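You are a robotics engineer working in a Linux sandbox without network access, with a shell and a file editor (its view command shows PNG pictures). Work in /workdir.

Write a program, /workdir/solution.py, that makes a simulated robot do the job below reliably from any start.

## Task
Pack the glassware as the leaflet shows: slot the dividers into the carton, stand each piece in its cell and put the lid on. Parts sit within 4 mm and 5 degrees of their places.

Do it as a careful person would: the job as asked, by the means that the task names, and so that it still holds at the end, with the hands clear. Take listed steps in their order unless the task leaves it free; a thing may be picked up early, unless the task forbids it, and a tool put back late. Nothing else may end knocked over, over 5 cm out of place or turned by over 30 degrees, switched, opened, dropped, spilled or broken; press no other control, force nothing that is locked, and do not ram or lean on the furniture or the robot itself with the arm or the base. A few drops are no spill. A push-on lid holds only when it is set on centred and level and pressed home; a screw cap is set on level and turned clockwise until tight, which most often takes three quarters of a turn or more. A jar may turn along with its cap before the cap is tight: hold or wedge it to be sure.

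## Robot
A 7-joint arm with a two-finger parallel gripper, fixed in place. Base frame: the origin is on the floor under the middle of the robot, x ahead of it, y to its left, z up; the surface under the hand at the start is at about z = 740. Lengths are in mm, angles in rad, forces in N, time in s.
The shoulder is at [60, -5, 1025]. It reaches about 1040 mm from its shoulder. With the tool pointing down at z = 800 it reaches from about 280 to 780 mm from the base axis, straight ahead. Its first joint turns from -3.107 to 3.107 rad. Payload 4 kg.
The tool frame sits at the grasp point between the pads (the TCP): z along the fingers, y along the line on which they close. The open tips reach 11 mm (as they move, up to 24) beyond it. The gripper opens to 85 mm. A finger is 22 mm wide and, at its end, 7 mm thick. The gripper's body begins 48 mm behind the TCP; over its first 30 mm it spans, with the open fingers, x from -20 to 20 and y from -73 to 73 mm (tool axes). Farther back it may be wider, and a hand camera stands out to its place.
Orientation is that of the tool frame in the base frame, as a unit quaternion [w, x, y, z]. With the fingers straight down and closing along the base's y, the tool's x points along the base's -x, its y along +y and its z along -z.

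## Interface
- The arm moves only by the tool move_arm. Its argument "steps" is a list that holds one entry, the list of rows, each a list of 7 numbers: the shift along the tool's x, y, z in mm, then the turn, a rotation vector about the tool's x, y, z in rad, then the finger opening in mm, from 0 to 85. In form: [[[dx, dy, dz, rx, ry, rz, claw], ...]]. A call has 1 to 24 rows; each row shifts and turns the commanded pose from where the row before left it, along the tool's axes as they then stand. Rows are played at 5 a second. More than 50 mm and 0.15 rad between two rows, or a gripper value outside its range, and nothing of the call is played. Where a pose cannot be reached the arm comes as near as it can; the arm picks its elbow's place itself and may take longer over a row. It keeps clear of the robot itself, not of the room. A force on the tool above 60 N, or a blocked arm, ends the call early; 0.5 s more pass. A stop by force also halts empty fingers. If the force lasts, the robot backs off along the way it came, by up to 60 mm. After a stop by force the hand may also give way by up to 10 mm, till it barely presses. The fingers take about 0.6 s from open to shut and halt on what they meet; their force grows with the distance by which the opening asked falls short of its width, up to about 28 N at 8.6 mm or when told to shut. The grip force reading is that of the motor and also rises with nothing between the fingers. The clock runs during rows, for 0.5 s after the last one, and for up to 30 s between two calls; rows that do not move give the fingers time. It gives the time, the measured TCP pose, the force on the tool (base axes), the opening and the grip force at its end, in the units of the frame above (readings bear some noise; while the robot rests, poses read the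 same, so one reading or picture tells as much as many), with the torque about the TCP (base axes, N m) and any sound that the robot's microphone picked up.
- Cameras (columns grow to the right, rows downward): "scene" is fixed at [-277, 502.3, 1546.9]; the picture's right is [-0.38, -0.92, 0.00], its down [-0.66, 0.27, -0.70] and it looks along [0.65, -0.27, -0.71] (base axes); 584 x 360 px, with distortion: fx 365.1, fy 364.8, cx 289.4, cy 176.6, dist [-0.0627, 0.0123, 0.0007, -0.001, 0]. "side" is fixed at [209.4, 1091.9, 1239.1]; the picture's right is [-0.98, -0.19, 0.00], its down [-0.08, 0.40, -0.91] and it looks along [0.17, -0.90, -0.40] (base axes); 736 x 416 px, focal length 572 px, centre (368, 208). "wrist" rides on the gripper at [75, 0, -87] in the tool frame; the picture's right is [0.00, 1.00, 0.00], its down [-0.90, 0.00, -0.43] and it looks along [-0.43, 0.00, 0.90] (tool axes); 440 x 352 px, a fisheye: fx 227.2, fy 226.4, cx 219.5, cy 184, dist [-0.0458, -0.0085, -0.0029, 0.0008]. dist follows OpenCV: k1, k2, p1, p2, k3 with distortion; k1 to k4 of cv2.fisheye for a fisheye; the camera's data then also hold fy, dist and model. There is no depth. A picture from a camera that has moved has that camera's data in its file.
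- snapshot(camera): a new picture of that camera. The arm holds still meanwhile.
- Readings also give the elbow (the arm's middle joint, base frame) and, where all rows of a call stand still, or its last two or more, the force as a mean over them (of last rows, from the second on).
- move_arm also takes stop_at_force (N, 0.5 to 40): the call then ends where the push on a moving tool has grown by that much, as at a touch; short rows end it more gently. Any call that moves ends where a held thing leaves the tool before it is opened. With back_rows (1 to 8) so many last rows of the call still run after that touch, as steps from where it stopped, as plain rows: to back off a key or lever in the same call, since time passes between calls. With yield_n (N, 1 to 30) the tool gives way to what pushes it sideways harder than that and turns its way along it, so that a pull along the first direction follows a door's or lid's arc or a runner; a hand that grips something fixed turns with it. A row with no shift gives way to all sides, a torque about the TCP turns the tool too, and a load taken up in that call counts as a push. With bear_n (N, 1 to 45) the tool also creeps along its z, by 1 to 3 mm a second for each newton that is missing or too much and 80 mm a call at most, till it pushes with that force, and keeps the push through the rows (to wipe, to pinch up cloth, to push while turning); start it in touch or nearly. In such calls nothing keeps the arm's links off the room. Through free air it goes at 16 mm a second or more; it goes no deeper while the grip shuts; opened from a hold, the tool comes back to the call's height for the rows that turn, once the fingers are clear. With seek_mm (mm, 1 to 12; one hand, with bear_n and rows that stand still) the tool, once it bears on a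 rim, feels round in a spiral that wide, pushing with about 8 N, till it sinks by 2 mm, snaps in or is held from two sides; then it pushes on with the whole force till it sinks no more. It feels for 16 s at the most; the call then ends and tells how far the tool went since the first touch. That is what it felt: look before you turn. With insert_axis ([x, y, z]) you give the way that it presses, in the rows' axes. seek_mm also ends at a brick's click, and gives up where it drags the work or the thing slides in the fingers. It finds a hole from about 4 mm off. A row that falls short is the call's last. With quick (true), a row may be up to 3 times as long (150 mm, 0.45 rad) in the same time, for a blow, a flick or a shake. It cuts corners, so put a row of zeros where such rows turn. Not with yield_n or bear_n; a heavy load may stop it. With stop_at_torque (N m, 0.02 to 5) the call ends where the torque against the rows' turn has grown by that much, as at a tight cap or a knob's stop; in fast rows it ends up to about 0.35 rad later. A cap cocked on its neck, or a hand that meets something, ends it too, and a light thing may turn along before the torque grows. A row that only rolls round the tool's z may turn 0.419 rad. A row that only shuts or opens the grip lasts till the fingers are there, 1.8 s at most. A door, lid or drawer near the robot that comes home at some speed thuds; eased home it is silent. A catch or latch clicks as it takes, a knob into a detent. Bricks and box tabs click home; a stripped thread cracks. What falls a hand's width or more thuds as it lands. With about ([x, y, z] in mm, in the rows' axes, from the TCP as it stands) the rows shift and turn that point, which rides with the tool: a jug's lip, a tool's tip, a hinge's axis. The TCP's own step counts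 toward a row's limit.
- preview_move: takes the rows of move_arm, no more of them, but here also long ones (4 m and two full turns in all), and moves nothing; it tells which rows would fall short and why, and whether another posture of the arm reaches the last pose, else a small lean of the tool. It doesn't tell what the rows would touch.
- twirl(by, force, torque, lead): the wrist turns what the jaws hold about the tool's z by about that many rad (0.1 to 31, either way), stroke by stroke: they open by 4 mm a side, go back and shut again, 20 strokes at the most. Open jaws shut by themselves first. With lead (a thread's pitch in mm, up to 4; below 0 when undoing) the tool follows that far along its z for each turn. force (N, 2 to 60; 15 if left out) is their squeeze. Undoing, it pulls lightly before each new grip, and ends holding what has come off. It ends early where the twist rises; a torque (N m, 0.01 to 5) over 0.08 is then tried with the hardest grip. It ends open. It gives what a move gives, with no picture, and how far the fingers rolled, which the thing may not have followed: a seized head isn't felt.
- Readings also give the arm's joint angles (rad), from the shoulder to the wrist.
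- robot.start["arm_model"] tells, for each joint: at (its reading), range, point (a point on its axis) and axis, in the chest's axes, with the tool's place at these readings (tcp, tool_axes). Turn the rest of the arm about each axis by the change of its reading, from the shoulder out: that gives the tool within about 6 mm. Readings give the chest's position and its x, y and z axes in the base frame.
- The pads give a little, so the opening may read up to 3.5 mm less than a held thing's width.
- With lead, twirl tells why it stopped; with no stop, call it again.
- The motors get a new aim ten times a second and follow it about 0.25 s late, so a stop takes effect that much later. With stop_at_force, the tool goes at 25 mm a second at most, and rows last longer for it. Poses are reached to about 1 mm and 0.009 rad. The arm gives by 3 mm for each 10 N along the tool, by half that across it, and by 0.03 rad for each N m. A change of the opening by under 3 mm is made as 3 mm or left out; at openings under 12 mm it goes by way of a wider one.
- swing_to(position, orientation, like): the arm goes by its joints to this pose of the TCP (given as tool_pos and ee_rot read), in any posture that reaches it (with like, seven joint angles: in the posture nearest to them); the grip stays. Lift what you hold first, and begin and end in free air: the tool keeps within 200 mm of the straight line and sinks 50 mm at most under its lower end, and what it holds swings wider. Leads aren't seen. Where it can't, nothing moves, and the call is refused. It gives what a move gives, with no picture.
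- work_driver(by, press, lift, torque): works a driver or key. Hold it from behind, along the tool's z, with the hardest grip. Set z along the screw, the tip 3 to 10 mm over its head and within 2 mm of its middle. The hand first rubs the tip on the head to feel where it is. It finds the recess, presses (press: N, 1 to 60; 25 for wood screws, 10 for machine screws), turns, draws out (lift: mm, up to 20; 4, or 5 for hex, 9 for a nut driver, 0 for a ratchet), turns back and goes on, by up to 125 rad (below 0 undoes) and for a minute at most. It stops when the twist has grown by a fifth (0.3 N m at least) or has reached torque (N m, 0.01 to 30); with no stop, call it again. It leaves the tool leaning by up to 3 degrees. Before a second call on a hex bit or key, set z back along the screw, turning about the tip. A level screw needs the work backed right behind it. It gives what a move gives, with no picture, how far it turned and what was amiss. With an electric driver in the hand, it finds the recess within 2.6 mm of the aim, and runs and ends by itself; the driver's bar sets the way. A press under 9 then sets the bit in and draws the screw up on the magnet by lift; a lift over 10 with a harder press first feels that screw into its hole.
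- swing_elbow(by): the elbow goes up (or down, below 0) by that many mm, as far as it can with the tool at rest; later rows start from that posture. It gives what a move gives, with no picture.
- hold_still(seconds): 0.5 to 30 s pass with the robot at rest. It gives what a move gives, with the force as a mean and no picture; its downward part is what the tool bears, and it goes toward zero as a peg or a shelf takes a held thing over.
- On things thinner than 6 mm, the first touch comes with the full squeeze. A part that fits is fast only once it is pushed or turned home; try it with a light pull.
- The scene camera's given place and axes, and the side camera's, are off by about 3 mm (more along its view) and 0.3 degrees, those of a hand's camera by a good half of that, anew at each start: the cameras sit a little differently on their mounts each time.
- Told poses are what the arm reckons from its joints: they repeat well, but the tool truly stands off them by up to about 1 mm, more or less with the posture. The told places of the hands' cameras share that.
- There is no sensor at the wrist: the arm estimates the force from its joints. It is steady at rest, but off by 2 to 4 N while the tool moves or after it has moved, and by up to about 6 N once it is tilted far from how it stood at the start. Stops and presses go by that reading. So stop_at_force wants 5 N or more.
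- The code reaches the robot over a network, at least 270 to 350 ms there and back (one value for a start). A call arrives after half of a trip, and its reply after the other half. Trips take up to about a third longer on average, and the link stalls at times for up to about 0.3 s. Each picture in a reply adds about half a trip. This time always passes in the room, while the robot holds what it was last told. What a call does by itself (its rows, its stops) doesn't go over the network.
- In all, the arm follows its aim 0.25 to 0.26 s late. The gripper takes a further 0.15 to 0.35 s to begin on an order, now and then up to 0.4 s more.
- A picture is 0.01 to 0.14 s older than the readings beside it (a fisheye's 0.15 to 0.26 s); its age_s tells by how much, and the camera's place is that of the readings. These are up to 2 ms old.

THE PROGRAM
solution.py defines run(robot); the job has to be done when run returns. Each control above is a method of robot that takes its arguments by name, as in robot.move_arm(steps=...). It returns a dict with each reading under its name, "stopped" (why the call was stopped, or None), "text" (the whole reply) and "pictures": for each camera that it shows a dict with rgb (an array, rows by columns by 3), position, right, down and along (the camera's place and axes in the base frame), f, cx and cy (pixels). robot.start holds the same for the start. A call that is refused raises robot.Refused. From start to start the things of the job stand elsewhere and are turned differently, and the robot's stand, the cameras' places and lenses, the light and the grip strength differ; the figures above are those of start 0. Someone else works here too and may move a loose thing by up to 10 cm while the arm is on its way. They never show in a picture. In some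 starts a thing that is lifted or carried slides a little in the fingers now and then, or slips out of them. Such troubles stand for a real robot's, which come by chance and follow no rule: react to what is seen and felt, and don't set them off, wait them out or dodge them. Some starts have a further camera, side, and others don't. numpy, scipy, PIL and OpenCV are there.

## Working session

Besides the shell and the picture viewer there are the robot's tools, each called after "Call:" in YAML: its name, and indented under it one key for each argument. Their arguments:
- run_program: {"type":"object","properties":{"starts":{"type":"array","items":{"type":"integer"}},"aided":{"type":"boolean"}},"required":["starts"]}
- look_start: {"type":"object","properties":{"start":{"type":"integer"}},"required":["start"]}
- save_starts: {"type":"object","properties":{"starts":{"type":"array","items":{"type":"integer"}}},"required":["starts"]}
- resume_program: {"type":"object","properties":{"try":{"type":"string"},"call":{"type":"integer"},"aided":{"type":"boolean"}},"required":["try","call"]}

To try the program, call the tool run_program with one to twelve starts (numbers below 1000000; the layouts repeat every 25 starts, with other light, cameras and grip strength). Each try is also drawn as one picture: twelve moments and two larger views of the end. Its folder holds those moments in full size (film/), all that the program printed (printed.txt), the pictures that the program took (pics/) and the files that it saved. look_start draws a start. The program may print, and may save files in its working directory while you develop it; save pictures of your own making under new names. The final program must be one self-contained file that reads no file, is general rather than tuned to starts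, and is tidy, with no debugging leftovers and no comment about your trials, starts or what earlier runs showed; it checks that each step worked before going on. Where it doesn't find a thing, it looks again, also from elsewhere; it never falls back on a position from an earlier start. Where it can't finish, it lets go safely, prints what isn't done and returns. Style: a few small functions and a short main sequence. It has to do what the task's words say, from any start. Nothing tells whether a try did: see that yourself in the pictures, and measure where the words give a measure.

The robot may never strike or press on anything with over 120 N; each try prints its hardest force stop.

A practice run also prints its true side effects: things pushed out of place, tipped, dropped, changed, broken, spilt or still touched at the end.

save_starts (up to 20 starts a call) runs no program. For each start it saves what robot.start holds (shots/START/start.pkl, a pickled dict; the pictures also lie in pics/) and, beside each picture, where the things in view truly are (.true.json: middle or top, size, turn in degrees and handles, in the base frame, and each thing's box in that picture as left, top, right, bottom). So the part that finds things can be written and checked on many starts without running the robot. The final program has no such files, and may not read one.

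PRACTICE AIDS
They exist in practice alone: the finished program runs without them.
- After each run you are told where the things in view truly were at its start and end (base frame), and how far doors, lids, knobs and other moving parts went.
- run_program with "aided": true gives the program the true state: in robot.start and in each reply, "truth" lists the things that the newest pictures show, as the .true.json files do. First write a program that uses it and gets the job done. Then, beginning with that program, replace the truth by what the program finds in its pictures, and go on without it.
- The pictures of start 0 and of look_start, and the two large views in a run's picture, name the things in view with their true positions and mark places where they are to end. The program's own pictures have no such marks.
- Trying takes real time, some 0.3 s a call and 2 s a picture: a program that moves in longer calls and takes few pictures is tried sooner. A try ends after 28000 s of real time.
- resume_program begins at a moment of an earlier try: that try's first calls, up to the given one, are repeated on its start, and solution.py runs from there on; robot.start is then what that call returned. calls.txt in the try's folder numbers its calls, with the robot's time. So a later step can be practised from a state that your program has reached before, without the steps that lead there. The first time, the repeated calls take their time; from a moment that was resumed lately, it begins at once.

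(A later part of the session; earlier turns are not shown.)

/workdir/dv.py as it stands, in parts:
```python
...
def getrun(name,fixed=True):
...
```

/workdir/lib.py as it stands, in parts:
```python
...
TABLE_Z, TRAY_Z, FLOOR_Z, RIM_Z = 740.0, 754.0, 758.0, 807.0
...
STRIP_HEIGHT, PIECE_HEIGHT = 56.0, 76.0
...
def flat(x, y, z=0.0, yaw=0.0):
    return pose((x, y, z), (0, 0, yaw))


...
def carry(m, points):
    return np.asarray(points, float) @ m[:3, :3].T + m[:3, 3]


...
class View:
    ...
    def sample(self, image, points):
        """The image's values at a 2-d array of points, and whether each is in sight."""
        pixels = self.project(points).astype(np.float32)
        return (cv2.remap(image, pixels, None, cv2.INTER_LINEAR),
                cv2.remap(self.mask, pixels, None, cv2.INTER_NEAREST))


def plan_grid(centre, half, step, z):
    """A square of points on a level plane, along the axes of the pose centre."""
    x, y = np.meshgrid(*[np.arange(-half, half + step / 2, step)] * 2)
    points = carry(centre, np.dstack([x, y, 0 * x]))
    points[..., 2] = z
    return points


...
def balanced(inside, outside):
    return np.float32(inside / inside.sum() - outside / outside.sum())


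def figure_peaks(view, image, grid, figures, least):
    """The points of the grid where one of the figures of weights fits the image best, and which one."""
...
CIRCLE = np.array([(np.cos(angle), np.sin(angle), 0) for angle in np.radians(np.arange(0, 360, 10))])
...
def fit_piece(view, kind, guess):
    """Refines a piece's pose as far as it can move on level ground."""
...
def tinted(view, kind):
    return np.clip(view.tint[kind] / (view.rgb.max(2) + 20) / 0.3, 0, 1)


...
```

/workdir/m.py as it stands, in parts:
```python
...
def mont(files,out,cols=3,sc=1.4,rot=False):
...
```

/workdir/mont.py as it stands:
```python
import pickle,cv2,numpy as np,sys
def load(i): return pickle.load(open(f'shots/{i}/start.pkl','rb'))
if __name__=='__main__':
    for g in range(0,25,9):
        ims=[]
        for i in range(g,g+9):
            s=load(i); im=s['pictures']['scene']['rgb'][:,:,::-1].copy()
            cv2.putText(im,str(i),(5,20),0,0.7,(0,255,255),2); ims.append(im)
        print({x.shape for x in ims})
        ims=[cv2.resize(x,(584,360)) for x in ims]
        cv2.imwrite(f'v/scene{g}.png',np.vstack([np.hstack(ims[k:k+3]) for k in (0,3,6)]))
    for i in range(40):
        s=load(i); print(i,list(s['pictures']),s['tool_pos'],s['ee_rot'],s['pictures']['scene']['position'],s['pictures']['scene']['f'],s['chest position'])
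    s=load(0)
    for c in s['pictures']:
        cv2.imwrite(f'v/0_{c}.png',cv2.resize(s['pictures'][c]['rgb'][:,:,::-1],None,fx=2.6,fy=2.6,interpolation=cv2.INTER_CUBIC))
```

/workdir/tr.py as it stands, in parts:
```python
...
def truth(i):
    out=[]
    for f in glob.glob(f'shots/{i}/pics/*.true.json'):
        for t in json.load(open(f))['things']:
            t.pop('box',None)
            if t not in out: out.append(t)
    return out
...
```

```bash
cd /workdir && cat src/f_see_pieces.py
```

```text
# ---------------------------------------------------------------- seeing the pieces

STANDING_PLAY, LYING_PLAY = (5, 5, 0.3, 0.003, 0.003, 0.003), (0.5, 5, 5, 0.2, 0.003, 0.003)
CIRCLE = np.array([(np.cos(angle), np.sin(angle), 0) for angle in np.radians(np.arange(0, 360, 10))])


@dataclass
class Piece:
    """A piece as seen: its pose has the origin in its middle and z toward its top.

    share is how much of its outline agreed; trust also counts that the view was steep and that it stands.
    """
    kind: str
    pose: np.ndarray
    share: float = 0.0
    trust: float = 0.0

    @property
    def at(self):
        return self.pose[:3, 3]

    @property
    def standing(self):
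        return self.pose[2, 2] > 0.7

    def overlaps(self, other):
        return apart(self.at, other.at) < 38 and abs(self.at[2] - other.at[2]) < 30


def cone_outline(camera, ends, radii):
    """The silhouette of a tapered cylinder between two heights."""
    reach = radii[0] + (radii[1] - radii[0]) * (camera[2] - ends[0]) / (ends[1] - ends[0])
    parts = []
    for end, radius, face_seen in zip(ends, radii, (camera[2] < ends[0], camera[2] > ends[1])):
        rim = CIRCLE[(CIRCLE @ camera > reach) != face_seen]
        points = rim * radius + (0, 0, end)
        inward = unit((0, 0, np.mean(ends)) - points)
        parts.append(np.column_stack([points, np.cross((0, 0, 1), rim), inward, np.full(len(rim), RISE)]))
    if norm(camera[:2]) > reach + 8:
        for side in (1, -1):
            angle = np.arctan2(camera[1], camera[0]) + side * np.arccos(np.clip(reach / norm(camera[:2]), -1, 1))
            way = np.array([np.cos(angle), np.sin(angle), 0])
            count = int(1 + (ends[1] - ends[0]) / 4 * norm(unit(camera)[:2]))
            parts.append(edge(way * radii[0] + (0, 0, ends[0]), way * radii[1] + (0, 0, ends[1]), count, RISE, -way))
    return np.vstack(parts)


def piece_outline(camera, kind, standing):
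    """The edges of a piece's tinted parts: a jar's cap and foot, a glass's body or, if it stands, its rim."""
    if kind == "jar":
        bands = [(22.5, 37.5)] if standing else [(22.5, 37.5), (-37, -26)]
        return np.vstack([cone_outline(camera, band, RADII[kind]) for band in bands])
    if not standing:
        return cone_outline(camera, (-37.5, 37.7), RADII[kind])
    rim = RIM_RADII[kind] * CIRCLE + (0, 0, 37.7)
    return np.column_stack([rim, np.cross((0, 0, 1), CIRCLE), CIRCLE, np.full(len(rim), BRIGHT_LINE)])


def fit_piece(view, kind, guess):
    """Refines a piece's pose as far as it can move on level ground."""
    standing = Piece(kind, guess).standing
    x, share = fit_edges([view], lambda camera: piece_outline(camera, kind, standing),
                         lambda x, view: guess @ pose(x[:3], x[3:]), STANDING_PLAY if standing else LYING_PLAY,
                         image=lambda view: view.tint[kind])
    trust = share + 0.4 * standing + 2 * unit((view.pose - guess)[:3, 3])[2]
    return Piece(kind, guess @ pose(x[:3], x[3:]), share, trust)


def ground_height(kit, point):
    place = carry(inv(kit), point)[:2]
    if np.all(abs(place) < INNER):
        return FLOOR_Z
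    return TRAY_Z if np.all((place > TRAY[0]) & (place < TRAY[1])) else TABLE_Z


def tinted(view, kind):
    return np.clip(view.tint[kind] / (view.rgb.max(2) + 20) / 0.3, 0, 1)


def spot_standing(view, kit, kind, centre, half):
    x, y = np.meshgrid(*[np.arange(-30, 31, 2.0)] * 2)
    ring = balanced(abs(np.hypot(x, y) - 20) < 2, abs(np.hypot(x, y) - 27) < 2)
    grid = plan_grid(flat(*centre), half, 2, TRAY_Z + PIECE_HEIGHT)
    for point, _ in figure_peaks(view, tinted(view, kind), grid, [ring], 0.15):
        guess = flat(*point[:2], ground_height(kit, point) + PIECE_HEIGHT / 2)
        piece = fit_piece(view, kind, guess)
        if piece.share > 0.7:
            yield piece


def has_label(view, jar):
    """Whether a lying jar shows its pale label between two dark bands."""
    toward = unit((inv(jar.pose) @ view.pose)[:3, 3] * (1, 1, 0))
    across = np.cross(toward, (0, 0, 1))
    bands = [[22 * unit(toward + k * across) + (0, 0, z) for k in np.linspace(-1, 1, 9)] for z in (-32, -18, -6, 10)]
    foot, *label, neck = np.median(view.sample(view.rgb[..., 1], carry(jar.pose, bands))[0], axis=1)
    return min(label) > 1.6 * max(foot, neck)


def spot_lying(view, kit, kind, centre, half):
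    yaws, bars = np.radians(np.arange(0, 360 if kind == "jar" else 180, 15)), []
    for yaw in yaws:
        along, beyond = bar_measures(38, 22, yaw)
        weight = (along > 22) + 0.3 * (along > 2) + 0.3 * (along < -27) if kind == "jar" else 1
        bars.append(balanced((beyond < -2) * weight, abs(beyond - 7) < 4))
    grid = plan_grid(flat(*centre), half, 2, TABLE_Z + 25)
    for point, k in figure_peaks(view, tinted(view, kind), grid, bars, 0.42):
        guess = flat(*point[:2], ground_height(kit, point) + 22, yaws[k])
        for way in (np.pi / 2, -np.pi / 2):
            piece = fit_piece(view, kind, guess @ pose(turn=(0, way, 0)))
            if piece.share > 0.4 and has_label(view, piece) if kind == "jar" else piece.share > 0.65:
                yield piece


def spot_pieces(view, kit, centre, half):
    """All that looks like a piece within half of the centre; one thing may give several guesses."""
    return [piece for kind, spot in itertools.product(RADII, (spot_standing, spot_lying))
            for piece in spot(view, kit, kind, centre[:2], half)]


def spot_leaflet(view, kit):
    """The pose of the left foot of the leaflet, a pale board that leans back behind the carton, or None."""
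    steps = range(10, 200, 10)
    rims = [carry(pose(turn=(-LEAFLET_LEAN, 0, 0)), [(d, 0, k) for k in steps] + [(k, 0, d) for k in steps])
            for d in (6, -6)]
    feet = plan_grid(kit @ flat(-190, 170), 100, 4, TABLE_Z + 2).reshape(-1, 1, 3)
    pale, yaws, scores = np.log(view.rgb[..., 2] + 10), yaw_of(kit) + np.arange(-0.36, 0.37, 0.04), []
    for yaw in yaws:
        (inside, seen), (outside, _) = (view.sample(pale, feet + carry(flat(0, 0, yaw=yaw), rim)) for rim in rims)
        scores.append((np.clip((inside - outside) / 0.2, -1, 1) * seen).mean(1))
    turn, foot = np.unravel_index(np.argmax(scores), np.shape(scores))
    return flat(*feet[foot, 0], yaws[turn]) if np.max(scores) > 0.85 else None
```

```bash
cd /workdir && cat src/g_pieces.py
```

```text
# ---------------------------------------------------------------- the bench

def hand_points(opening):
    """Points all over the fingers, the gripper, the camera and the wrist, in the tool's frame."""
    half, tip = opening / 2, tip_reach(opening)
    side = np.vstack([box_points((-11, half, tip - 24), (11, half + 7.5, tip), 6),
                      box_points((-14, half, -48), (14, half + 28, tip - 27), 12),
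                      box_points((-20, 0, -78), (20, half + 34, -48), 15)])
    return np.vstack([side, side * (1, -1, 1), box_points((-42, -42, -280), (42, 42, -85), 25),
                      box_points((40, -30, -115), (95, 30, -70), 15)])


class Bench:
    """What is known of the bench: where the kit and the leaflet are, the loose pieces and the packed ones."""

    def __init__(self, arm):
        self.arm, self.kit, self.leaflet, self.loose, self.packed = arm, None, None, [], []

    def place_carton(self, views, dividers):
        """Follows the carton, which has some play between its corner stops."""
        kit, share = fit_carton(views, self.kit, dividers)
        note('  carton', self.arm, share, inv(self.kit) @ kit)
        if share < 0.4:
            raise Trouble("the carton is not where it was")
        self.kit = kit

    def cell(self, x, y):
        """The pose of a piece that stands in this cell."""
        return self.kit @ flat(x, y, FLOOR_Z + PIECE_HEIGHT / 2)

    def look_over(self, point):
        """Looks for pieces round the point; what lies right there is judged anew, elsewhere the better sight counts."""
        self.loose = [p for p in self.loose if apart(p.at, point) > 70]
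        view = self.arm.look_at((*point[:2], TRAY_Z + PIECE_HEIGHT), 170)
        for piece in sorted(spot_pieces(view, self.kit, point, 200), key=lambda p: -p.trust):
            if not any(piece.overlaps(p) for p in self.packed + [p for p in self.loose if p.trust >= piece.trust]):
                self.loose = [p for p in self.loose if not piece.overlaps(p)] + [piece]
        if (leaflet := spot_leaflet(view, self.kit)) is not None:
            self.leaflet = leaflet
        note('field', self.arm, ' '.join('%s%s(%d,%d)%.2f' % (p.kind[0], '' if p.standing else '_', *carry(inv(self.kit), p.at)[:2], p.share) for p in self.loose), '' if leaflet is None else inv(self.kit) @ leaflet)

    def find(self, kind):
        """A loose piece of this kind, just seen from straight above: a standing one near the carton if there is one."""
        lookouts, point = [carry(self.kit, (x, y, 0)) for x, y in LOOKOUTS], None
        for _ in range(len(lookouts) + 12):
            piece = min((p for p in self.loose if p.kind == kind), default=None,
                        key=lambda p: apart(p.at, self.kit[:3, 3]) + 500 * (not p.standing))
            if piece is None and not lookouts:
                break
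            if piece is not None and point is not None and apart(piece.at, point) < 25:
                return piece
            point = lookouts.pop(0) if piece is None else piece.at
            with suppress(Trouble):
                self.look_over(point)
        raise Trouble(f"no further {kind} is to be seen")

    def room(self, tool, but, opening=NARROW):
        """The least distance of the open hand at this pose from the table and all on it but one piece."""
        points = carry(tool, hand_points(opening))
        local = carry(inv(self.kit), points)
        gaps = [local[:, 2] - TABLE_Z] + [np.maximum(low - local, local - high).max(1) for low, high in BLOCKS]
        if self.leaflet is not None:
            x, y, z = carry(inv(self.leaflet), points).T
            before = z * np.sin(LEAFLET_LEAN) - y * np.cos(LEAFLET_LEAN)
            gaps.append(np.max([-x, x - LEAFLET_WIDTH, before, y - LEAFLET_DEPTH, z - LEAFLET_HEIGHT], axis=0) / 2)
        for piece in self.loose + self.packed:
            if piece is not but:
                x, y, z = carry(inv(piece.pose), points).T
                radius = np.interp(z, (-PIECE_HEIGHT / 2, PIECE_HEIGHT / 2), RADII[piece.kind])
                gaps.append(np.maximum(np.hypot(x, y) - radius, abs(z) - PIECE_HEIGHT / 2) - 2 * piece.standing)
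        return np.min(gaps)


# ---------------------------------------------------------------- handling the pieces

def side_grasp(lying, slant=0.4, roll=0.0, shift=6.0, depth=12.0, turn=0.0):
    """A grasp from above on a piece that lies in this pose. The plain one lets the hand stand the piece up."""
    up = np.arctan2(lying[2, 1], lying[2, 0])
    return pinch(flat(0, 0, shift, up + roll) @ pose(turn=(0, -np.pi / 2 - slant, 0)) @ flat(0, 0, yaw=turn), depth, 44)


def grasps(piece):
    """Poses of the tool in the piece's frame that hold it, each with a cost.

    A standing piece is held by its top, so that the tips stay over the dividers. A lying piece
    that is hemmed in can also be taken by one end, with the very tips, or with the hand rolled aside.
    """
    if piece.standing:
        for yaw, lean in itertools.product(np.radians(np.arange(0, 360, 15)), (0, 0.1, 0.2, 0.3, 0.45, 0.6)):
            yield pinch(downward((0, 0, PIECE_HEIGHT / 2 - 8.5), yaw, lean), 9 - 11 * np.sin(lean), 44), 10 * lean
        return
    for slant, roll, by_end, depth, turn in itertools.product(
            (0.7, *np.linspace(0.4, -1, 8)), np.linspace(-0.4, 0.4, 9), (0, 1), (12, 5), (0, np.pi)):
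        shift = np.copysign(23, slant - 0.1) if by_end else 6 * (slant > 0.1)
        yield (side_grasp(piece.pose, slant, roll, shift, depth, turn),
               15 * (slant < 0.3 or turn > 0) + 4 * abs(slant) + 8 * abs(roll) + 3 * by_end - 0.7 * depth)


def first_reached(arm, places, held):
    """Of these poses of a held thing, the first one that the arm reaches, also from above."""
    return next((place for place in places if arm.reaches(place @ inv(held), aloft(place @ inv(held)))), None)


def cell_pose(arm, cell, held):
    """The piece's pose in its cell with the fingers toward two corners, or None if the grip does not suit."""
    heading = yaw_of(pose(turn=(np.pi, 0, 0)) @ held)
    places = [cell @ flat(0, 0, yaw=heading + k * np.pi / 4) for k in (1, 3, 5, 7) if held[2, 2] < -0.94]
    return first_reached(arm, sorted(places, key=lambda place: abs(arm.twist(place @ inv(held)))), held)


def rest_pose(bench, piece, held):
    """A pose on a free spot of the tray from which the piece can be taken better: upright if the grip allows."""
    def upright(spot):
        place = spot @ flat(0, 0, PIECE_HEIGHT / 2)
        return place, place @ inv(held), 18

    def lying(spot):
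        place = spot @ pose((0, 0, 21.5), (0, np.pi / 2, 0)) @ flat(0, 0, yaw=np.arctan2(-held[2, 1], held[2, 0]))
        return place, place @ side_grasp(place), 4

    arm, others = bench.arm, [p for p in bench.loose if p is not piece or p.standing]
    spots = [bench.kit @ flat(x, y, TRAY_Z) for x, y in RESTS]
    for way, spot in itertools.product([upright, lying] if held[2, 2] < -0.25 else [lying], spots):
        if all(apart(spot[:3, 3], p.at) > 90 for p in others):
            turns = [way(spot @ flat(0, 0, yaw=yaw)) for yaw in np.radians(np.arange(0, 360, 15))]
            fits = [(arm.strain(tool) + arm.strain(aloft(tool)), place) for place, tool, margin in turns
                    if bench.room(tool, piece, WIDE) > margin and bench.room(place @ inv(held), piece, WIDE) > 1]
            easy = [place for strain, place in sorted(fits, key=lambda fit: fit[0]) if strain < 1.72]
            if (place := first_reached(arm, easy, held)) is not None:
                return place
    return None


def plan_move(bench, piece, cell=None):
    """The roomiest grasp of the piece and the pose to bring it to: its cell if it can be done, else a resting place."""
    arm, choices = bench.arm, []
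    for grasp, cost in grasps(piece):
        room = min(bench.room(piece.pose @ grasp, piece), 12 if piece.standing else 4)
        if room > -1:
            choices.append((cost + 1.5 * abs(arm.twist(piece.pose @ grasp)) - 2 * room - 3 * min(room, 2), grasp))
    goals = [lambda held: cell_pose(arm, cell, held)] if cell is not None and piece.standing else []
    for goal in goals + [lambda held: rest_pose(bench, piece, held)]:
        slants_tried = set()
        for _, grasp in sorted(choices, key=lambda choice: choice[0]):
            slant = tuple(grasp[2, :3].round(2))
            if slant not in slants_tried and first_reached(arm, [piece.pose], inv(grasp)) is not None:
                slants_tried.add(slant)
                if (place := goal(inv(grasp))) is not None:
                    return grasp, place
    return None


def move_piece(bench, piece, grasp, place):
    """Checks from close by that the piece is still there, then takes it and sets it down at the place."""
    arm, kind = bench.arm, piece.kind
    arm.claw = WIDE if bench.room(piece.pose @ grasp, piece, WIDE) > 2 else NARROW
    arm.travel(raised(piece.pose @ grasp, 40 if piece.standing else 55))
    near = fit_piece(arm.look(), kind, piece.pose)
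    note('near', arm, near.share, inv(piece.pose) @ near.pose, 'room', bench.room(piece.pose @ grasp, piece), 'in', grasp)
    if near.share < 0.45 or norm(near.at - piece.at) > 5:
        raise Trouble(f"the {kind} is not where it was seen")
    arm.go(raised(near.pose @ grasp, 25 if piece.standing else 40), step=10)
    arm.take(near.pose @ grasp, 44, kind)
    tool = place @ inv(near.pose) @ arm.tool
    arm.rise()
    if piece.standing:
        arm.go(aloft(tool), step=30)
    else:
        arm.travel(aloft(tool))
    arm.check_hold(kind)
    arm.look()
    short = arm.lower(raised(tool, -1))
    note('down', arm, short, arm.state['joint angles'])
    arm.check_hold(kind)
    if short > 14:
        raise Trouble(f"the {kind} does not go down")
    arm.let_go()
    bench.loose = [p for p in bench.loose if p is not piece] + [Piece(kind, place)]
    arm.go(raised(arm.aim, 60), step=15)


def stands_in(piece, cell):
    return piece.standing and piece.share > 0.45 and apart(piece.at, cell[:3, 3]) < 3


def choose_move(bench, wanted, cell):
    """The move of the wanted piece or, where it has no room, of a neighbour that is in the way."""
    if (plan := plan_move(bench, wanted, cell)) is not None:
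        return wanted, *plan
    for piece in sorted((p for p in bench.loose if p is not wanted), key=lambda p: apart(p.at, wanted.at))[:4]:
        if apart(piece.at, wanted.at) < 200 and (plan := plan_move(bench, piece)) is not None:
            return piece, *plan
    raise Trouble(f"the {wanted.kind} cannot be reached")


def pack_piece(bench, kind, x, y):
    """Brings a piece into its cell, if need be by way of resting places and after moving neighbours away."""
    cell = bench.cell(x, y)
    for _ in range(8):
        piece = bench.find(kind)
        if not stands_in(piece, cell):
            piece, grasp, place = choose_move(bench, piece, cell)
            try:
                move_piece(bench, piece, grasp, place)
            except Trouble:
                mishap = bench.arm.tool[:3, 3]
                bench.arm.put_back()
                bench.look_over(mishap)
                raise
            if apart(place[:3, 3], cell[:3, 3]) > 10:
                continue
            piece = fit_piece(bench.arm.look(), kind, cell)
            note('  filled', bench.arm, piece.share, inv(cell) @ piece.pose)
        if stands_in(piece, cell):
            bench.loose = [p for p in bench.loose if not p.overlaps(piece)]
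            bench.packed.append(piece)
            return
    raise Trouble(f"the {kind} does not come to stand in its cell")
```

```bash
cd /workdir && cat src/h_lid.py src/i_main.py dev_log.py build.sh dv.py nt.sh; ls runs | tail -30
```

```text
# ---------------------------------------------------------------- the lid

def lid_outline(camera):
    """The silhouette of the lid, whose frame has its origin in the middle of the top and x along the handle."""
    parts = []
    for axis, side in itertools.product((0, 1), (1, -1)):
        out, along = side * np.eye(3)[axis], (LID_HALF[1 - axis] - 8) * np.eye(3)[1 - axis]
        middle = out * LID_HALF[axis] - (0, 0, LID_HEIGHT * (camera @ out > LID_HALF[axis]))
        parts.append(edge(middle - along, middle + along, 24, RISE, -out))
    return np.vstack(parts)


def fit_lid(view, guess, spread=(8, 8, 4, 0.02, 0.02, 0.06), reaches=(12, 8, 6, 4, 2.5, 2)):
    x, share = fit_edges([view], lid_outline, lambda x, view: guess @ pose(x[:3], x[3:]), spread, reaches,
                         lambda view: view.tint["card"])
    return guess @ pose(x[:3], x[3:]), share


def spot_lid(view, centre):
    """The lid's pose, found by its white handle, and the share of its outline that agrees."""
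    yaws, top = np.radians(np.arange(0, 180, 7.5)), TRAY_Z + LID_HEIGHT
    bars = [balanced(beyond < -1, abs(beyond - 9) < 5) for _, beyond in (bar_measures(*HANDLE_HALF, y) for y in yaws)]
    grid = plan_grid(flat(*centre[:2]), 220, 2, top + HANDLE_HEIGHT)
    peaks = figure_peaks(view, np.log(view.rgb[..., 2] + 10), grid, bars, 0.3)
    fits = [fit_lid(view, flat(*point[:2], top, yaws[k])) for point, k in peaks]
    return max(fits, key=lambda fit: fit[1], default=(None, 0))


def find_lid(bench):
    for x, y in LID_LOOKOUTS:
        point = carry(bench.kit, (x, y, TRAY_Z + LID_HEIGHT))
        lid, share = spot_lid(bench.arm.look_at(point, 230), point)
        note('lid', bench.arm, share, lid if lid is None else inv(bench.kit) @ lid)
        if share > 0.8:
            return lid
    raise Trouble("the lid is not to be seen")


def take_lid(arm, lid):
    """Shuts the fingers on the handle; returns the pose in the tool's frame that the lid takes once it hangs."""
    def grip(lean, roll):
        return pinch(pose((0, 0, HANDLE_HEIGHT - 4), (roll, 0, 0)) @ downward((0, 0, 0), 0, lean), 11, 16)

    ways = sorted((lid, lid @ flat(0, 0, yaw=np.pi)), key=lambda way: abs(arm.twist(way @ grip(0, 0))))
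    for roll, lid, lean in itertools.product((0, 0.1, -0.1, 0.2, -0.2, 0.3, -0.3), ways, (0.35, 0.5, 0.65, 0.8)):
        if first_reached(arm, [lid], inv(grip(lean, roll))) is not None:
            break
    else:
        raise Trouble("the lid is out of reach")
    arm.claw = 45.0
    arm.travel(raised(lid @ grip(lean, roll), 40))
    near, share = fit_lid(arm.look(), lid, (3, 3, 1, 0.005, 0.005, 0.02), (6, 4, 2.5, 2))
    note('near', arm, share, inv(lid) @ near, lean, roll)
    if share < 0.6 or norm((near - lid)[:3, 3]) > 6:
        raise Trouble("the lid is not where it was seen")
    arm.take(near @ grip(lean, roll), 16, "lid's handle")
    return inv(grip(lean, 0))


def clear_rack(bench, number):
    """Slides the lid aside if it leaves the fingers no room at this rack."""
    arm, lid = bench.arm, find_lid(bench)
    rack = carry(inv(lid) @ bench.kit, (*RACKS[number][1:], 0))[:2]
    gap = norm(np.maximum(abs(rack) - LID_HALF, 0))
    if gap < 33:
        take_lid(arm, lid)
        arm.lower(pose(bench.kit[:3, 1] * (39 - gap)) @ arm.aim, 15)
        arm.let_go()


def put_lid(bench):
    """Sets the lid on the carton and presses it home."""
    arm = bench.arm
    held = take_lid(arm, find_lid(bench))
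    ways = [bench.kit @ flat(0, 0, LID_SEAT, yaw) for yaw in (0, np.pi)]
    seat = first_reached(arm, sorted(ways, key=lambda way: abs(arm.twist(way @ inv(held)))), held)
    if seat is None:
        raise Trouble("the carton is out of reach with the lid")
    arm.go(raised(arm.aim, 105), step=15)
    for x, y in ((0, 0), (1.5, 1.5), (-1.5, -1.5), (1.5, -1.5), (-1.5, 1.5)):
        arm.go(raised(seat, 82) @ inv(held), step=20)
        arm.check_hold("lid")
        view = arm.look()
        lid, share = fit_lid(view, view.tool @ held)
        note('over', arm, share, inv(view.tool @ held) @ lid)
        if share < 0.6:
            raise Trouble("the lid has turned in the fingers")
        held = inv(view.tool) @ lid
        arm.go(raised(seat, 72) @ flat(x, y) @ inv(held), step=5)
        short = arm.lower(raised(seat, -2) @ flat(x, y) @ inv(held))
        note('down', arm, short)
        arm.check_hold("lid")
        if short < 10:
            break
    else:
        raise Trouble("the lid does not go down")
    arm.lower(raised(arm.aim, -12), 18)
    arm.go(arm.tool)
    arm.let_go()
    arm.rise()
    lid, share = fit_lid(arm.look_at(seat[:3, 3], 200), seat)
    note('end', arm, share, inv(seat) @ lid)
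    if share < 0.6 or norm((lid - seat)[:3, 3]) > 4 or norm(turn_of(inv(seat) @ lid)) > 0.04:
        raise Trouble("the lid is not home")


# ---------------------------------------------------------------- the job

def locate_kit(bench):
    bench.kit = LOG['kit'] = calibrate(bench.arm, find_kit(bench.arm))


def place_divider(bench, number):
    if number == len(RACKS) - 1:
        clear_rack(bench, number)
    fit_divider(bench, number)


def view_carton(bench):
    """Views of the carton from both ends, which also renew its place."""
    views = [bench.arm.look_at(carry(bench.kit, (x, 0, RIM_Z)), 150, yaw_of(bench.kit) + yaw)
             for x, yaw in ((-20, 0), (20, np.pi))]
    bench.place_carton(views, len(SLOTS))
    return views


def survey(bench):
    view_carton(bench)
    for x, y in LOOKOUTS[:4]:
        with suppress(Trouble):
            bench.look_over(carry(bench.kit, (x, y, 0)))


def check_cells(bench):
    """Looks that every piece still stands in its cell, and packs anew what does not."""
    views = view_carton(bench)
    for kind, x, y in CELLS:
        cell = bench.cell(x, y)
        note('  check', bench.arm, *[a for view in views for p in [fit_piece(view, kind, cell)] for a in (p.share, apart(p.at, cell[:3, 3]))])
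        if not any(stands_in(fit_piece(view, kind, cell), cell) for view in views):
            bench.packed = [p for p in bench.packed if apart(p.at, cell[:3, 3]) > 20]
            bench.look_over(cell[:3, 3])
            pack_piece(bench, kind, x, y)


def attempt(bench, step, *args, tries=6):
    """Does a step; after a trouble it puts back what it holds and begins the step anew."""
    for left in reversed(range(tries)):
        try:
            return step(bench, *args)
        except (Trouble, bench.arm.robot.Refused) as e:
            print('%.0f' % bench.arm.state['time'], LOG['tag'], e); note('TROUBLE', bench.arm, e); bench.arm.look()
            bench.arm.put_back()
            if not left:
                raise


def run(robot):
    bench = Bench(Arm(robot))
    LOG['arm'] = bench.arm
    steps = [("finding the carton", locate_kit),
             *((f"divider {k + 1}", place_divider, k) for k in range(len(SLOTS))),
             ("finding the pieces", survey),
             *((f"{cell[0]} {k % 4 + 1}", pack_piece, *cell) for k, cell in enumerate(CELLS)),
             ("checking the cells", check_cells),
             ("the lid", put_lid)]
    try:
      for done, (name, step, *args) in enumerate(steps):
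        try:
            LOG['tag'] = name; note('==', bench.arm, name)
            attempt(bench, step, *args)
        except (Trouble, robot.Refused) as trouble:
            print(f"Stopped: {trouble}. Not done: {name}")
            return
      print("The glassware is packed and the lid is on.")
    finally: dump()


import pickle
LOG = {'views': [], 'notes': []}
_look = Arm.look
def _look2(self):
    r, got = self.robot, {}
    class P:
        def snapshot(s, **k): got.update(r.snapshot(**k)); return got
    self.robot = P()
    try: v = _look(self)
    finally: self.robot = r
    LOG['views'].append(dict(mount=self.mount, tool=self.tool, opening=self.state['grip_width'], claw=self.claw, tag=LOG.get('tag'), aim=self.aim, time=self.state['time'], truth=got.get('truth')))
    v.n = len(LOG['views']) - 1
    return v
Arm.look = _look2
def dump(): LOG.pop('arm', 0); pickle.dump(LOG, open('log.pkl', 'wb'))
def note(tag, arm, *a):
    o = []
    for x in a:
        if isinstance(x, np.ndarray) and x.shape == (4, 4): o.append('[%.1f %.1f %.1f | %.0f %.0f %.0f]' % (*x[:3, 3], *(1000 * turn_of(x))))
        elif isinstance(x, (float, np.floating)): o.append('%.2f' % x)
        elif isinstance(x, np.ndarray): o.append(str(x.round(1).tolist()))
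        else: o.append(str(x))
    s = arm.state
    extra = [l for l in s['text'].split('\n') if not l.startswith(('time', 'tool_pos', 'ee_rot', 'wrist_f', 'moment', 'grip_', 'joint', 'elbow', 'chest'))]
    with open('notes.txt', 'a') as f: print('%.0f v%d' % (s['time'], len(LOG['views']) - 1), tag, *o, 'F', s['wrist_force'], 'w', s['grip_width'], *extra, file=f)
#!/bin/bash
cd /workdir; cat src/*.py > lib.py
if [ -n "$1" ]; then cat lib.py dev_log.py $1 > solution.py; else cp lib.py solution.py; fi
python3 -m py_compile solution.py
exec(open('/workdir/lib.py').read())
import pickle,glob,json,m,sys,time
from mont import load
from tr import truth
np.set_printoptions(suppress=True,linewidth=200,precision=3)
def getrun(name,fixed=True):
    d=glob.glob(f'/workdir/runs/{name}*')[0] if '_' not in name else '/workdir/runs/'+name
    L=pickle.load(open(d+'/log.pkl','rb')); F=sorted(glob.glob(d+'/pics/*_wrist.png'),key=lambda f:int(f.split('/')[-1].split('_')[0]))[1:]
    F=F if L.get('head') else F[len(F)-len(L['views']):]
    V=[]
    for n,(f,e) in enumerate(zip(F,L['views'])):
        j=json.load(open(f[:-3]+'json')); j=j.get('camera',j) if isinstance(j.get('camera'),dict) else j
        p={k:(np.array(v) if isinstance(v,list) else v) for k,v in j.items()}; p['rgb']=cv2.imread(f)[:,:,::-1].copy()
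        if 'fix' in e:
            P=View(p).pose@L['views'][-1]['fix']; T=e.get('tool',e['aim']); v=View(p,T,inv(T)@P,e['opening'])
        else: v=View(p,e['tool'],L['views'][-1]['mount'] if fixed else e['mount'],e['opening'])
        pass; v.tag=e['tag']; v.n=n; v.e=e; V.append(v)
    L['start']=int(d.split('start')[-1])
    return L,V
def bgr(v,s=1):
    im=cv2.resize(v.cam['rgb'][:,:,::-1].copy(),None,fx=s,fy=s,interpolation=cv2.INTER_CUBIC); cv2.putText(im,f'{v.n} {v.tag}',(3,16),0,0.5,(0,255,255),1); return im
def dots(im,v,P,s=1,c=(0,255,255)):
    for p in v.project(np.asarray(P).reshape(-1,3)): cv2.circle(im,tuple(int(round(x*16)) for x in (p+.5)*s-.5),12,c,-1,cv2.LINE_AA,4)
    return im
def fakearm(i):
    class R: start=load(i%25)
    return Arm(R)
if __name__=='__main__':
    L,V=getrun(sys.argv[1]); m.mont([bgr(V[i]) for i in eval(sys.argv[2]) if i<len(V)],'v/a.png',int(sys.argv[3]),float(sys.argv[4]))
#!/bin/bash
# nt.sh run t0 t1 : notes between two times, short
awk -v a=${2:-0} -v b=${3:-99999} '$1>=a && $1<=b' runs/$1/notes.txt | sed 's/mean force.*//; s/tool \[[^]]*\]//; s/grasp \[[^]]*\]//; s/; the commanded pose.*//' | cut -c1-${4:-170}
011_start7
012_start102
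012_start112
012_start113
012_start123
013_start112
013_start113
013_start123
014_start102
014_start113
014_start117
014_start123
015_start103
015_start117
015_start120
015_start123
015_start222
015_start305
015_start408
015_start519
016_start117
016_start120
016_start206
016_start316
016_start408
016_start418
016_start511
016_start615
016_start704
016_start807
```

```bash
cd /workdir && grep -n "field" runs/016_start807/notes.txt | cut -c1-330 | head -12; python3 dv.py 016_start807 "[29,30,31,32,33,34]" 3 1.0; cat tr.py
```

```text
40:283 v31 field g(-276,-92)1.00 g(-277,20)0.97 j(-321,-165)1.00 j(-355,-92)0.93 j(-378,-13)0.90 g(-437,-176)0.97  F [0.2, 0.2, 0.4] w 85.1
41:287 v32 field g(-276,-92)1.00 g(-277,20)0.97 j(-321,-165)1.00 j(-380,-12)0.97 j(-357,-91)1.00 j(-394,68)1.00 g(-438,-177)0.89  F [0.9, -2.0, 1.5] w 85.1
42:291 v33 field g(-276,-92)1.00 g(-277,20)0.97 j(-321,-165)1.00 j(-380,-12)0.97 j(-357,-91)1.00 g(-438,-177)0.89 j(-394,70)0.97 g_(-276,200)1.00 [-202.0 142.0 742.2 | 0 0 80] F [0.1, -0.3, 0.0] w 85.1
43:295 v34 field g(-276,-92)1.00 g(-277,20)0.97 j(-321,-165)1.00 j(-380,-12)0.97 j(-357,-91)1.00 g(-438,-177)0.89 j(-394,70)0.97 g_(-277,200)0.99 [-206.0 142.0 742.2 | 0 0 80] F [1.1, 0.5, -0.8] w 85.1
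45:301 v35 field g(-276,-92)1.00 g(-277,20)0.97 j(-380,-12)0.97 j(-394,70)0.97 g_(-277,200)0.99 j(-356,-92)1.00 j(-322,-166)0.97 g(-438,-177)0.94  F [1.0, -0.3, 0.1] w 85.1
50:336 v39 field g(-276,-92)1.00 g(-277,20)0.97 j(-394,70)0.97 g_(-277,200)0.99 g(-438,-177)0.94 j(-379,-12)1.00 j(-356,-92)1.00 b(-196,65)0.83 b_(-185,-186)0.95  F [-0.3, 0.2, -1.0] w 85.1 mean force: [-0.3, 0.21, -1.04]
55:370 v43 field g(-276,-92)1.00 g(-277,20)0.97 g_(-277,200)0.99 g(-438,-177)0.94 b(-196,65)0.83 b_(-185,-186)0.95 j(-394,70)1.00 j(-379,-11)1.00  F [0.0, -0.5, 0.0] w 85.1 mean force: [-0.02, -0.41, 0.09]
57:388 v45 field g(-276,-92)1.00 g(-277,20)0.97 g_(-277,200)0.99 g(-438,-177)0.94 b(-196,65)0.83 b_(-185,-186)0.95 j(-394,70)1.00 j(-360,-85)0.97  F [0.3, -0.9, 0.4] w 85.1 mean force: [0.38, -0.83, 0.44]
59:392 v47 field g(-276,-92)1.00 g(-277,20)0.97 g_(-277,200)0.99 g(-438,-177)0.94 b(-196,65)0.83 j(-394,70)1.00 j(-359,-86)0.97 b_(-184,-185)1.00 b_(-176,-116)0.68  F [0.3, -0.6, 0.6] w 85.1
64:425 v51 field g(-276,-92)1.00 g(-277,20)0.97 g_(-277,200)0.99 g(-438,-177)0.94 b(-196,65)0.83 b_(-184,-185)1.00 b_(-176,-116)0.68 j(-394,70)0.95 [-206.0 142.0 742.2 | 0 0 80] F [0.7, -1.9, -0.1] w 85.1 mean force: [0.79, -1.89, -0.08]
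70:458 v55 field g(-276,-92)1.00 g_(-277,200)0.99 g(-438,-177)0.94 b(-196,65)0.83 b_(-184,-185)1.00 b_(-176,-116)0.68 g(-277,21)1.00  F [0.8, -2.0, 0.1] w 85.1 mean force: [0.78, -2.05, 0.07]
75:490 v59 field g_(-277,200)0.99 g(-438,-177)0.94 b(-196,65)0.83 b_(-184,-185)1.00 b_(-176,-116)0.68 g(-276,-92)1.00  F [0.9, -0.3, -0.7] w 85.1 mean force: [0.88, -0.31, -0.72]
import json,glob,numpy as np
def truth(i):
    out=[]
    for f in glob.glob(f'shots/{i}/pics/*.true.json'):
        for t in json.load(open(f))['things']:
            t.pop('box',None)
            if t not in out: out.append(t)
    return out
if __name__=='__main__':
  for i in range(40):
    T=truth(i)
    L=[t for t in T if t['name'].startswith('long')]
    print('==',i,len(T),L[0]['centre'],L[0]['yaw'],{t['name'] for t in T}-{'long divider strip','short divider strip','small beaker','cordial glass','spice jar'})
    for t in T:
        if t['tilt'] or abs(t['centre'][2]-(782 if 'strip' in t['name'] else 792))>1: print('    ',t['name'],t['centre'],t['size'],t['yaw'],t['tilt'],{k:v for k,v in t.items() if k not in ('name','centre','size','yaw','tilt')})
```

View /workdir/v/a.png

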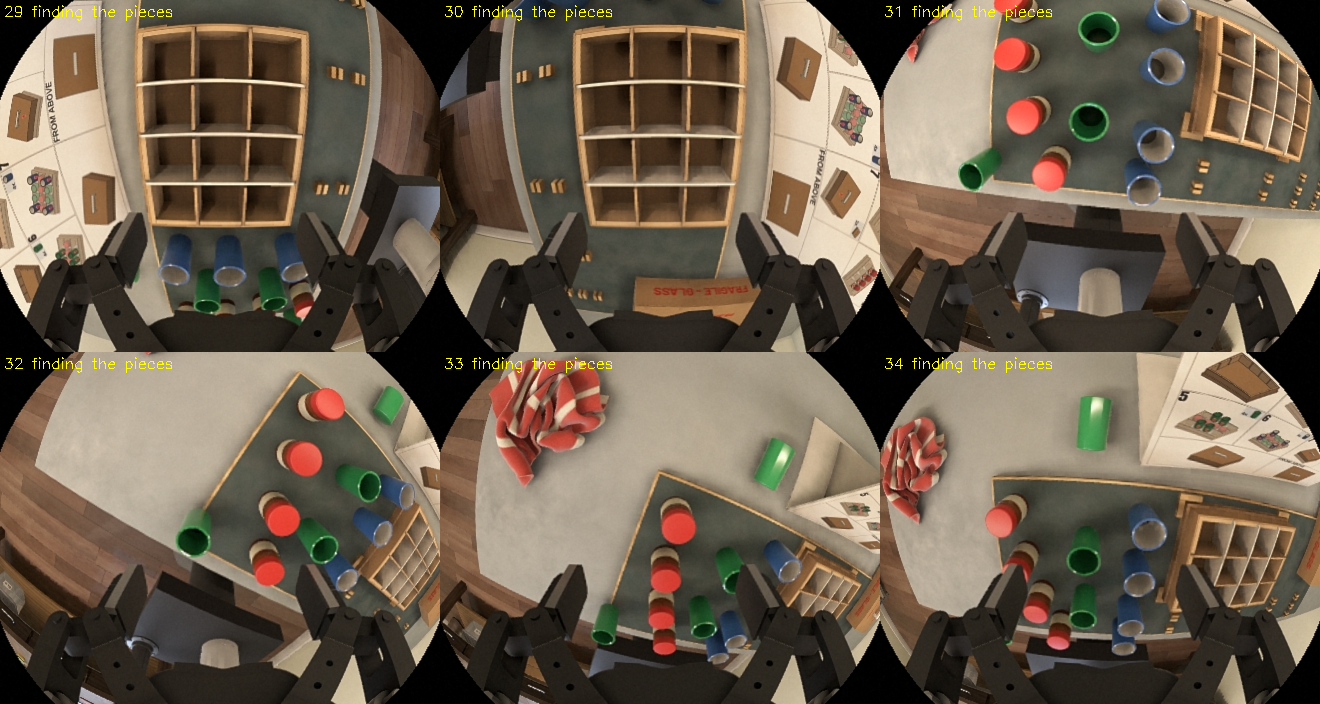

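```bash
cd /workdir && cat > t47.py <<'E'
exec(open('/workdir/dv.py').read().split("if __name__")[0])
for name in sorted(os.path.basename(d) for d in glob.glob('runs/01[56]_*')) if (os:=__import__('os')) else 0:
    try: L,V=getrun(name)
    except Exception as e: print(name,e); continue
    kit=L['kit']
    S=[v for v in V if v.tag=='finding the pieces'][2:6]
    if not S: continue
    v=S[0]
    tray=np.median(np.concatenate([(lambda a:a[0][a[1]>0])(v.sample(v.rgb,carry(kit,np.dstack(np.meshgrid(np.arange(-430,-150,4.),np.arange(-215,110,4.),[754.]))))) for v in S]),axis=0)
    tab=np.median(np.concatenate([(lambda a:a[0][a[1]>0])(v.sample(v.rgb,carry(kit,np.dstack(np.meshgrid(np.arange(-600,-460,4.),np.arange(-150,150,4.),[740.]))))) for v in S]),axis=0)
    T=[t for t in truth(L['start']%25) if 'beaker' in t['name'] and not t['tilt']]
    rims=[];tn=[]
    for t in T:
        for v in S:
            P=(CIRCLE*21+np.array(t['centre'])+(0,0,37.5))[None]
            c,s=v.sample(v.rgb,P)
            if s.all(): rims.append(np.median(c[0],0)); tn.append(v.sample(tinted(v,'beaker'),P)[0].mean())
    print(name,'tray',tray,(tray/tray[1]).round(2),'table',tab,(tab/tab[1]).round(2),'rim',np.median(rims,0) if rims else None,np.round(np.median(tn),2) if tn else None)
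E
python3 t47.py
```

```text
Traceback (most recent call last):
  File "/workdir/t47.py", line 5, in <module>
    kit=L['kit']
        ~^^^^^^^
KeyError: 'kit'
```

```bash
cd /workdir && sed -i "s/    kit=L\['kit'\]/    if 'kit' not in L: continue\n    kit=L['kit']/" t47.py && python3 t47.py
```

```text
016_start117 tray [51.375 54.52  49.094] [0.94 1.   0.9 ] table [131.    129.5   121.031] [1.01 1.   0.93] rim [ 84.238  90.838 104.957] 0.5
016_start120 tray [66.487 67.2   60.5  ] [0.99 1.   0.9 ] table [160.402 154.674 145.813] [1.04 1.   0.94] rim [101.125 103.879 116.701] 0.4
016_start206 tray [60.578 58.359 49.219] [1.04 1.   0.84] table [150.01  134.379 118.625] [1.12 1.   0.88] rim [ 94.463  93.088 105.305] 0.26
016_start316 tray [71.946 71.605 63.061] [1.   1.   0.88] table [173.    159.68  146.531] [1.08 1.   0.92] rim [103.839 106.406 120.227] 0.34
016_start408 tray [63.029 63.75  53.188] [0.99 1.   0.83] table [163.016 151.499 133.312] [1.08 1.   0.88] rim [ 99.521  99.625 108.469] 0.3
016_start418 tray [60.594 58.281 51.5  ] [1.04 1.   0.88] table [139.375 128.805 116.352] [1.08 1.   0.9 ] rim [84.354 86.049 96.919] 0.18
016_start511 tray [57.773 59.    50.983] [0.98 1.   0.86] table [143.75  136.    127.188] [1.06 1.   0.94] rim [ 92.982  97.122 113.149] 0.43
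016_start615 tray [64.716 66.625 59.844] [0.97 1.   0.9 ] table [167.661 158.5   149.771] [1.06 1.   0.94] rim [102.702 105.689 117.862] 0.35
016_start704 tray [58.864 62.278 51.807] [0.95 1.   0.83] table [161.312 150.398 133.215] [1.07 1.   0.89] rim [ 97.035  98.897 105.521] 0.34
016_start807 tray [73.312 72.176 61.25 ] [1.02 1.   0.85] table [184.666 171.982 153.939] [1.07 1.   0.9 ] rim [116.473 116.754 129.204] 0.32
```

```bash
cd /workdir && cat > t48.py <<'E'
exec(open('/workdir/dv.py').read().split("if __name__")[0])
L,V=getrun('016_start807'); kit=L['kit']; v=V[31]
x, y = np.meshgrid(*[np.arange(-30, 31, 2.0)] * 2)
ring = balanced(abs(np.hypot(x, y) - 20) < 2, abs(np.hypot(x, y) - 27) < 2)
c=carry(kit,(-260,-120,0))
grid = plan_grid(flat(*c[:2]), 200, 2, TRAY_Z + PIECE_HEIGHT)
plan,seen=v.sample(tinted(v,'beaker'),grid); sc=cv2.filter2D(plan,-1,ring)
ims=[cv2.cvtColor((np.clip(a,0,1)*255).astype(np.uint8),8) for a in (plan,sc*3)]
ims.append(v.sample(v.rgb,grid)[0][...,::-1].astype(np.uint8))
m.mont(ims,'v/a.png',3,2.0)
for p,_ in figure_peaks(v,tinted(v,'beaker'),grid,[ring],0.03):
    pc=fit_piece(v,'beaker',flat(*p[:2],792)); 
    r,c_=np.argwhere((grid==p).all(2))[0]
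    print(carry(inv(kit),p),sc[r,c_],pc.share,carry(inv(kit),pc.at))
for t in truth(7):
    if 'beaker' in t['name']: print(carry(inv(kit),t['centre']),t['tilt'])
E
python3 t48.py
```

```text
[-203.982 -151.968  830.016] 0.39033717 0.3055555555555556 [-202.981 -150.517  791.994]
[-210.095   48.028  830.016] 0.3364784 0.32142857142857145 [-211.985   48.803  792.011]
[-202.057  -19.967  830.016] 0.26567268 0.9722222222222222 [-195.176  -14.97   792.173]
[-200.008 -105.966  830.016] 0.254698 0.1388888888888889 [-197.421 -105.75   791.992]
[-220.02   -83.977  830.016] 0.15764853 0.08333333333333333 [-224.081  -84.637  792.014]
[-232.051  -29.984  830.016] 0.11487815 0.1111111111111111 [-233.615  -31.272  792.015]
[-224.042  -45.98   830.016] 0.11324554 0.1388888888888889 [-220.182  -49.348  792.018]
[-170.042  -45.949  830.016] 0.049316473 0.08333333333333333 [-168.836  -48.275  792.018]
[-156.099   54.059  830.016] 0.046478167 0.08333333333333333 [-153.946   54.589  792.02 ]
[-162.02   -83.944  830.016] 0.044057455 0.08333333333333333 [-161.669  -82.159  792.016]
[-195.517 -174.813  792.016] 0
[-192.552 -112.811  792.016] 0
[-195.608  -14.813  792.016] 0
[-195.653   65.187  792.016] 0
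```

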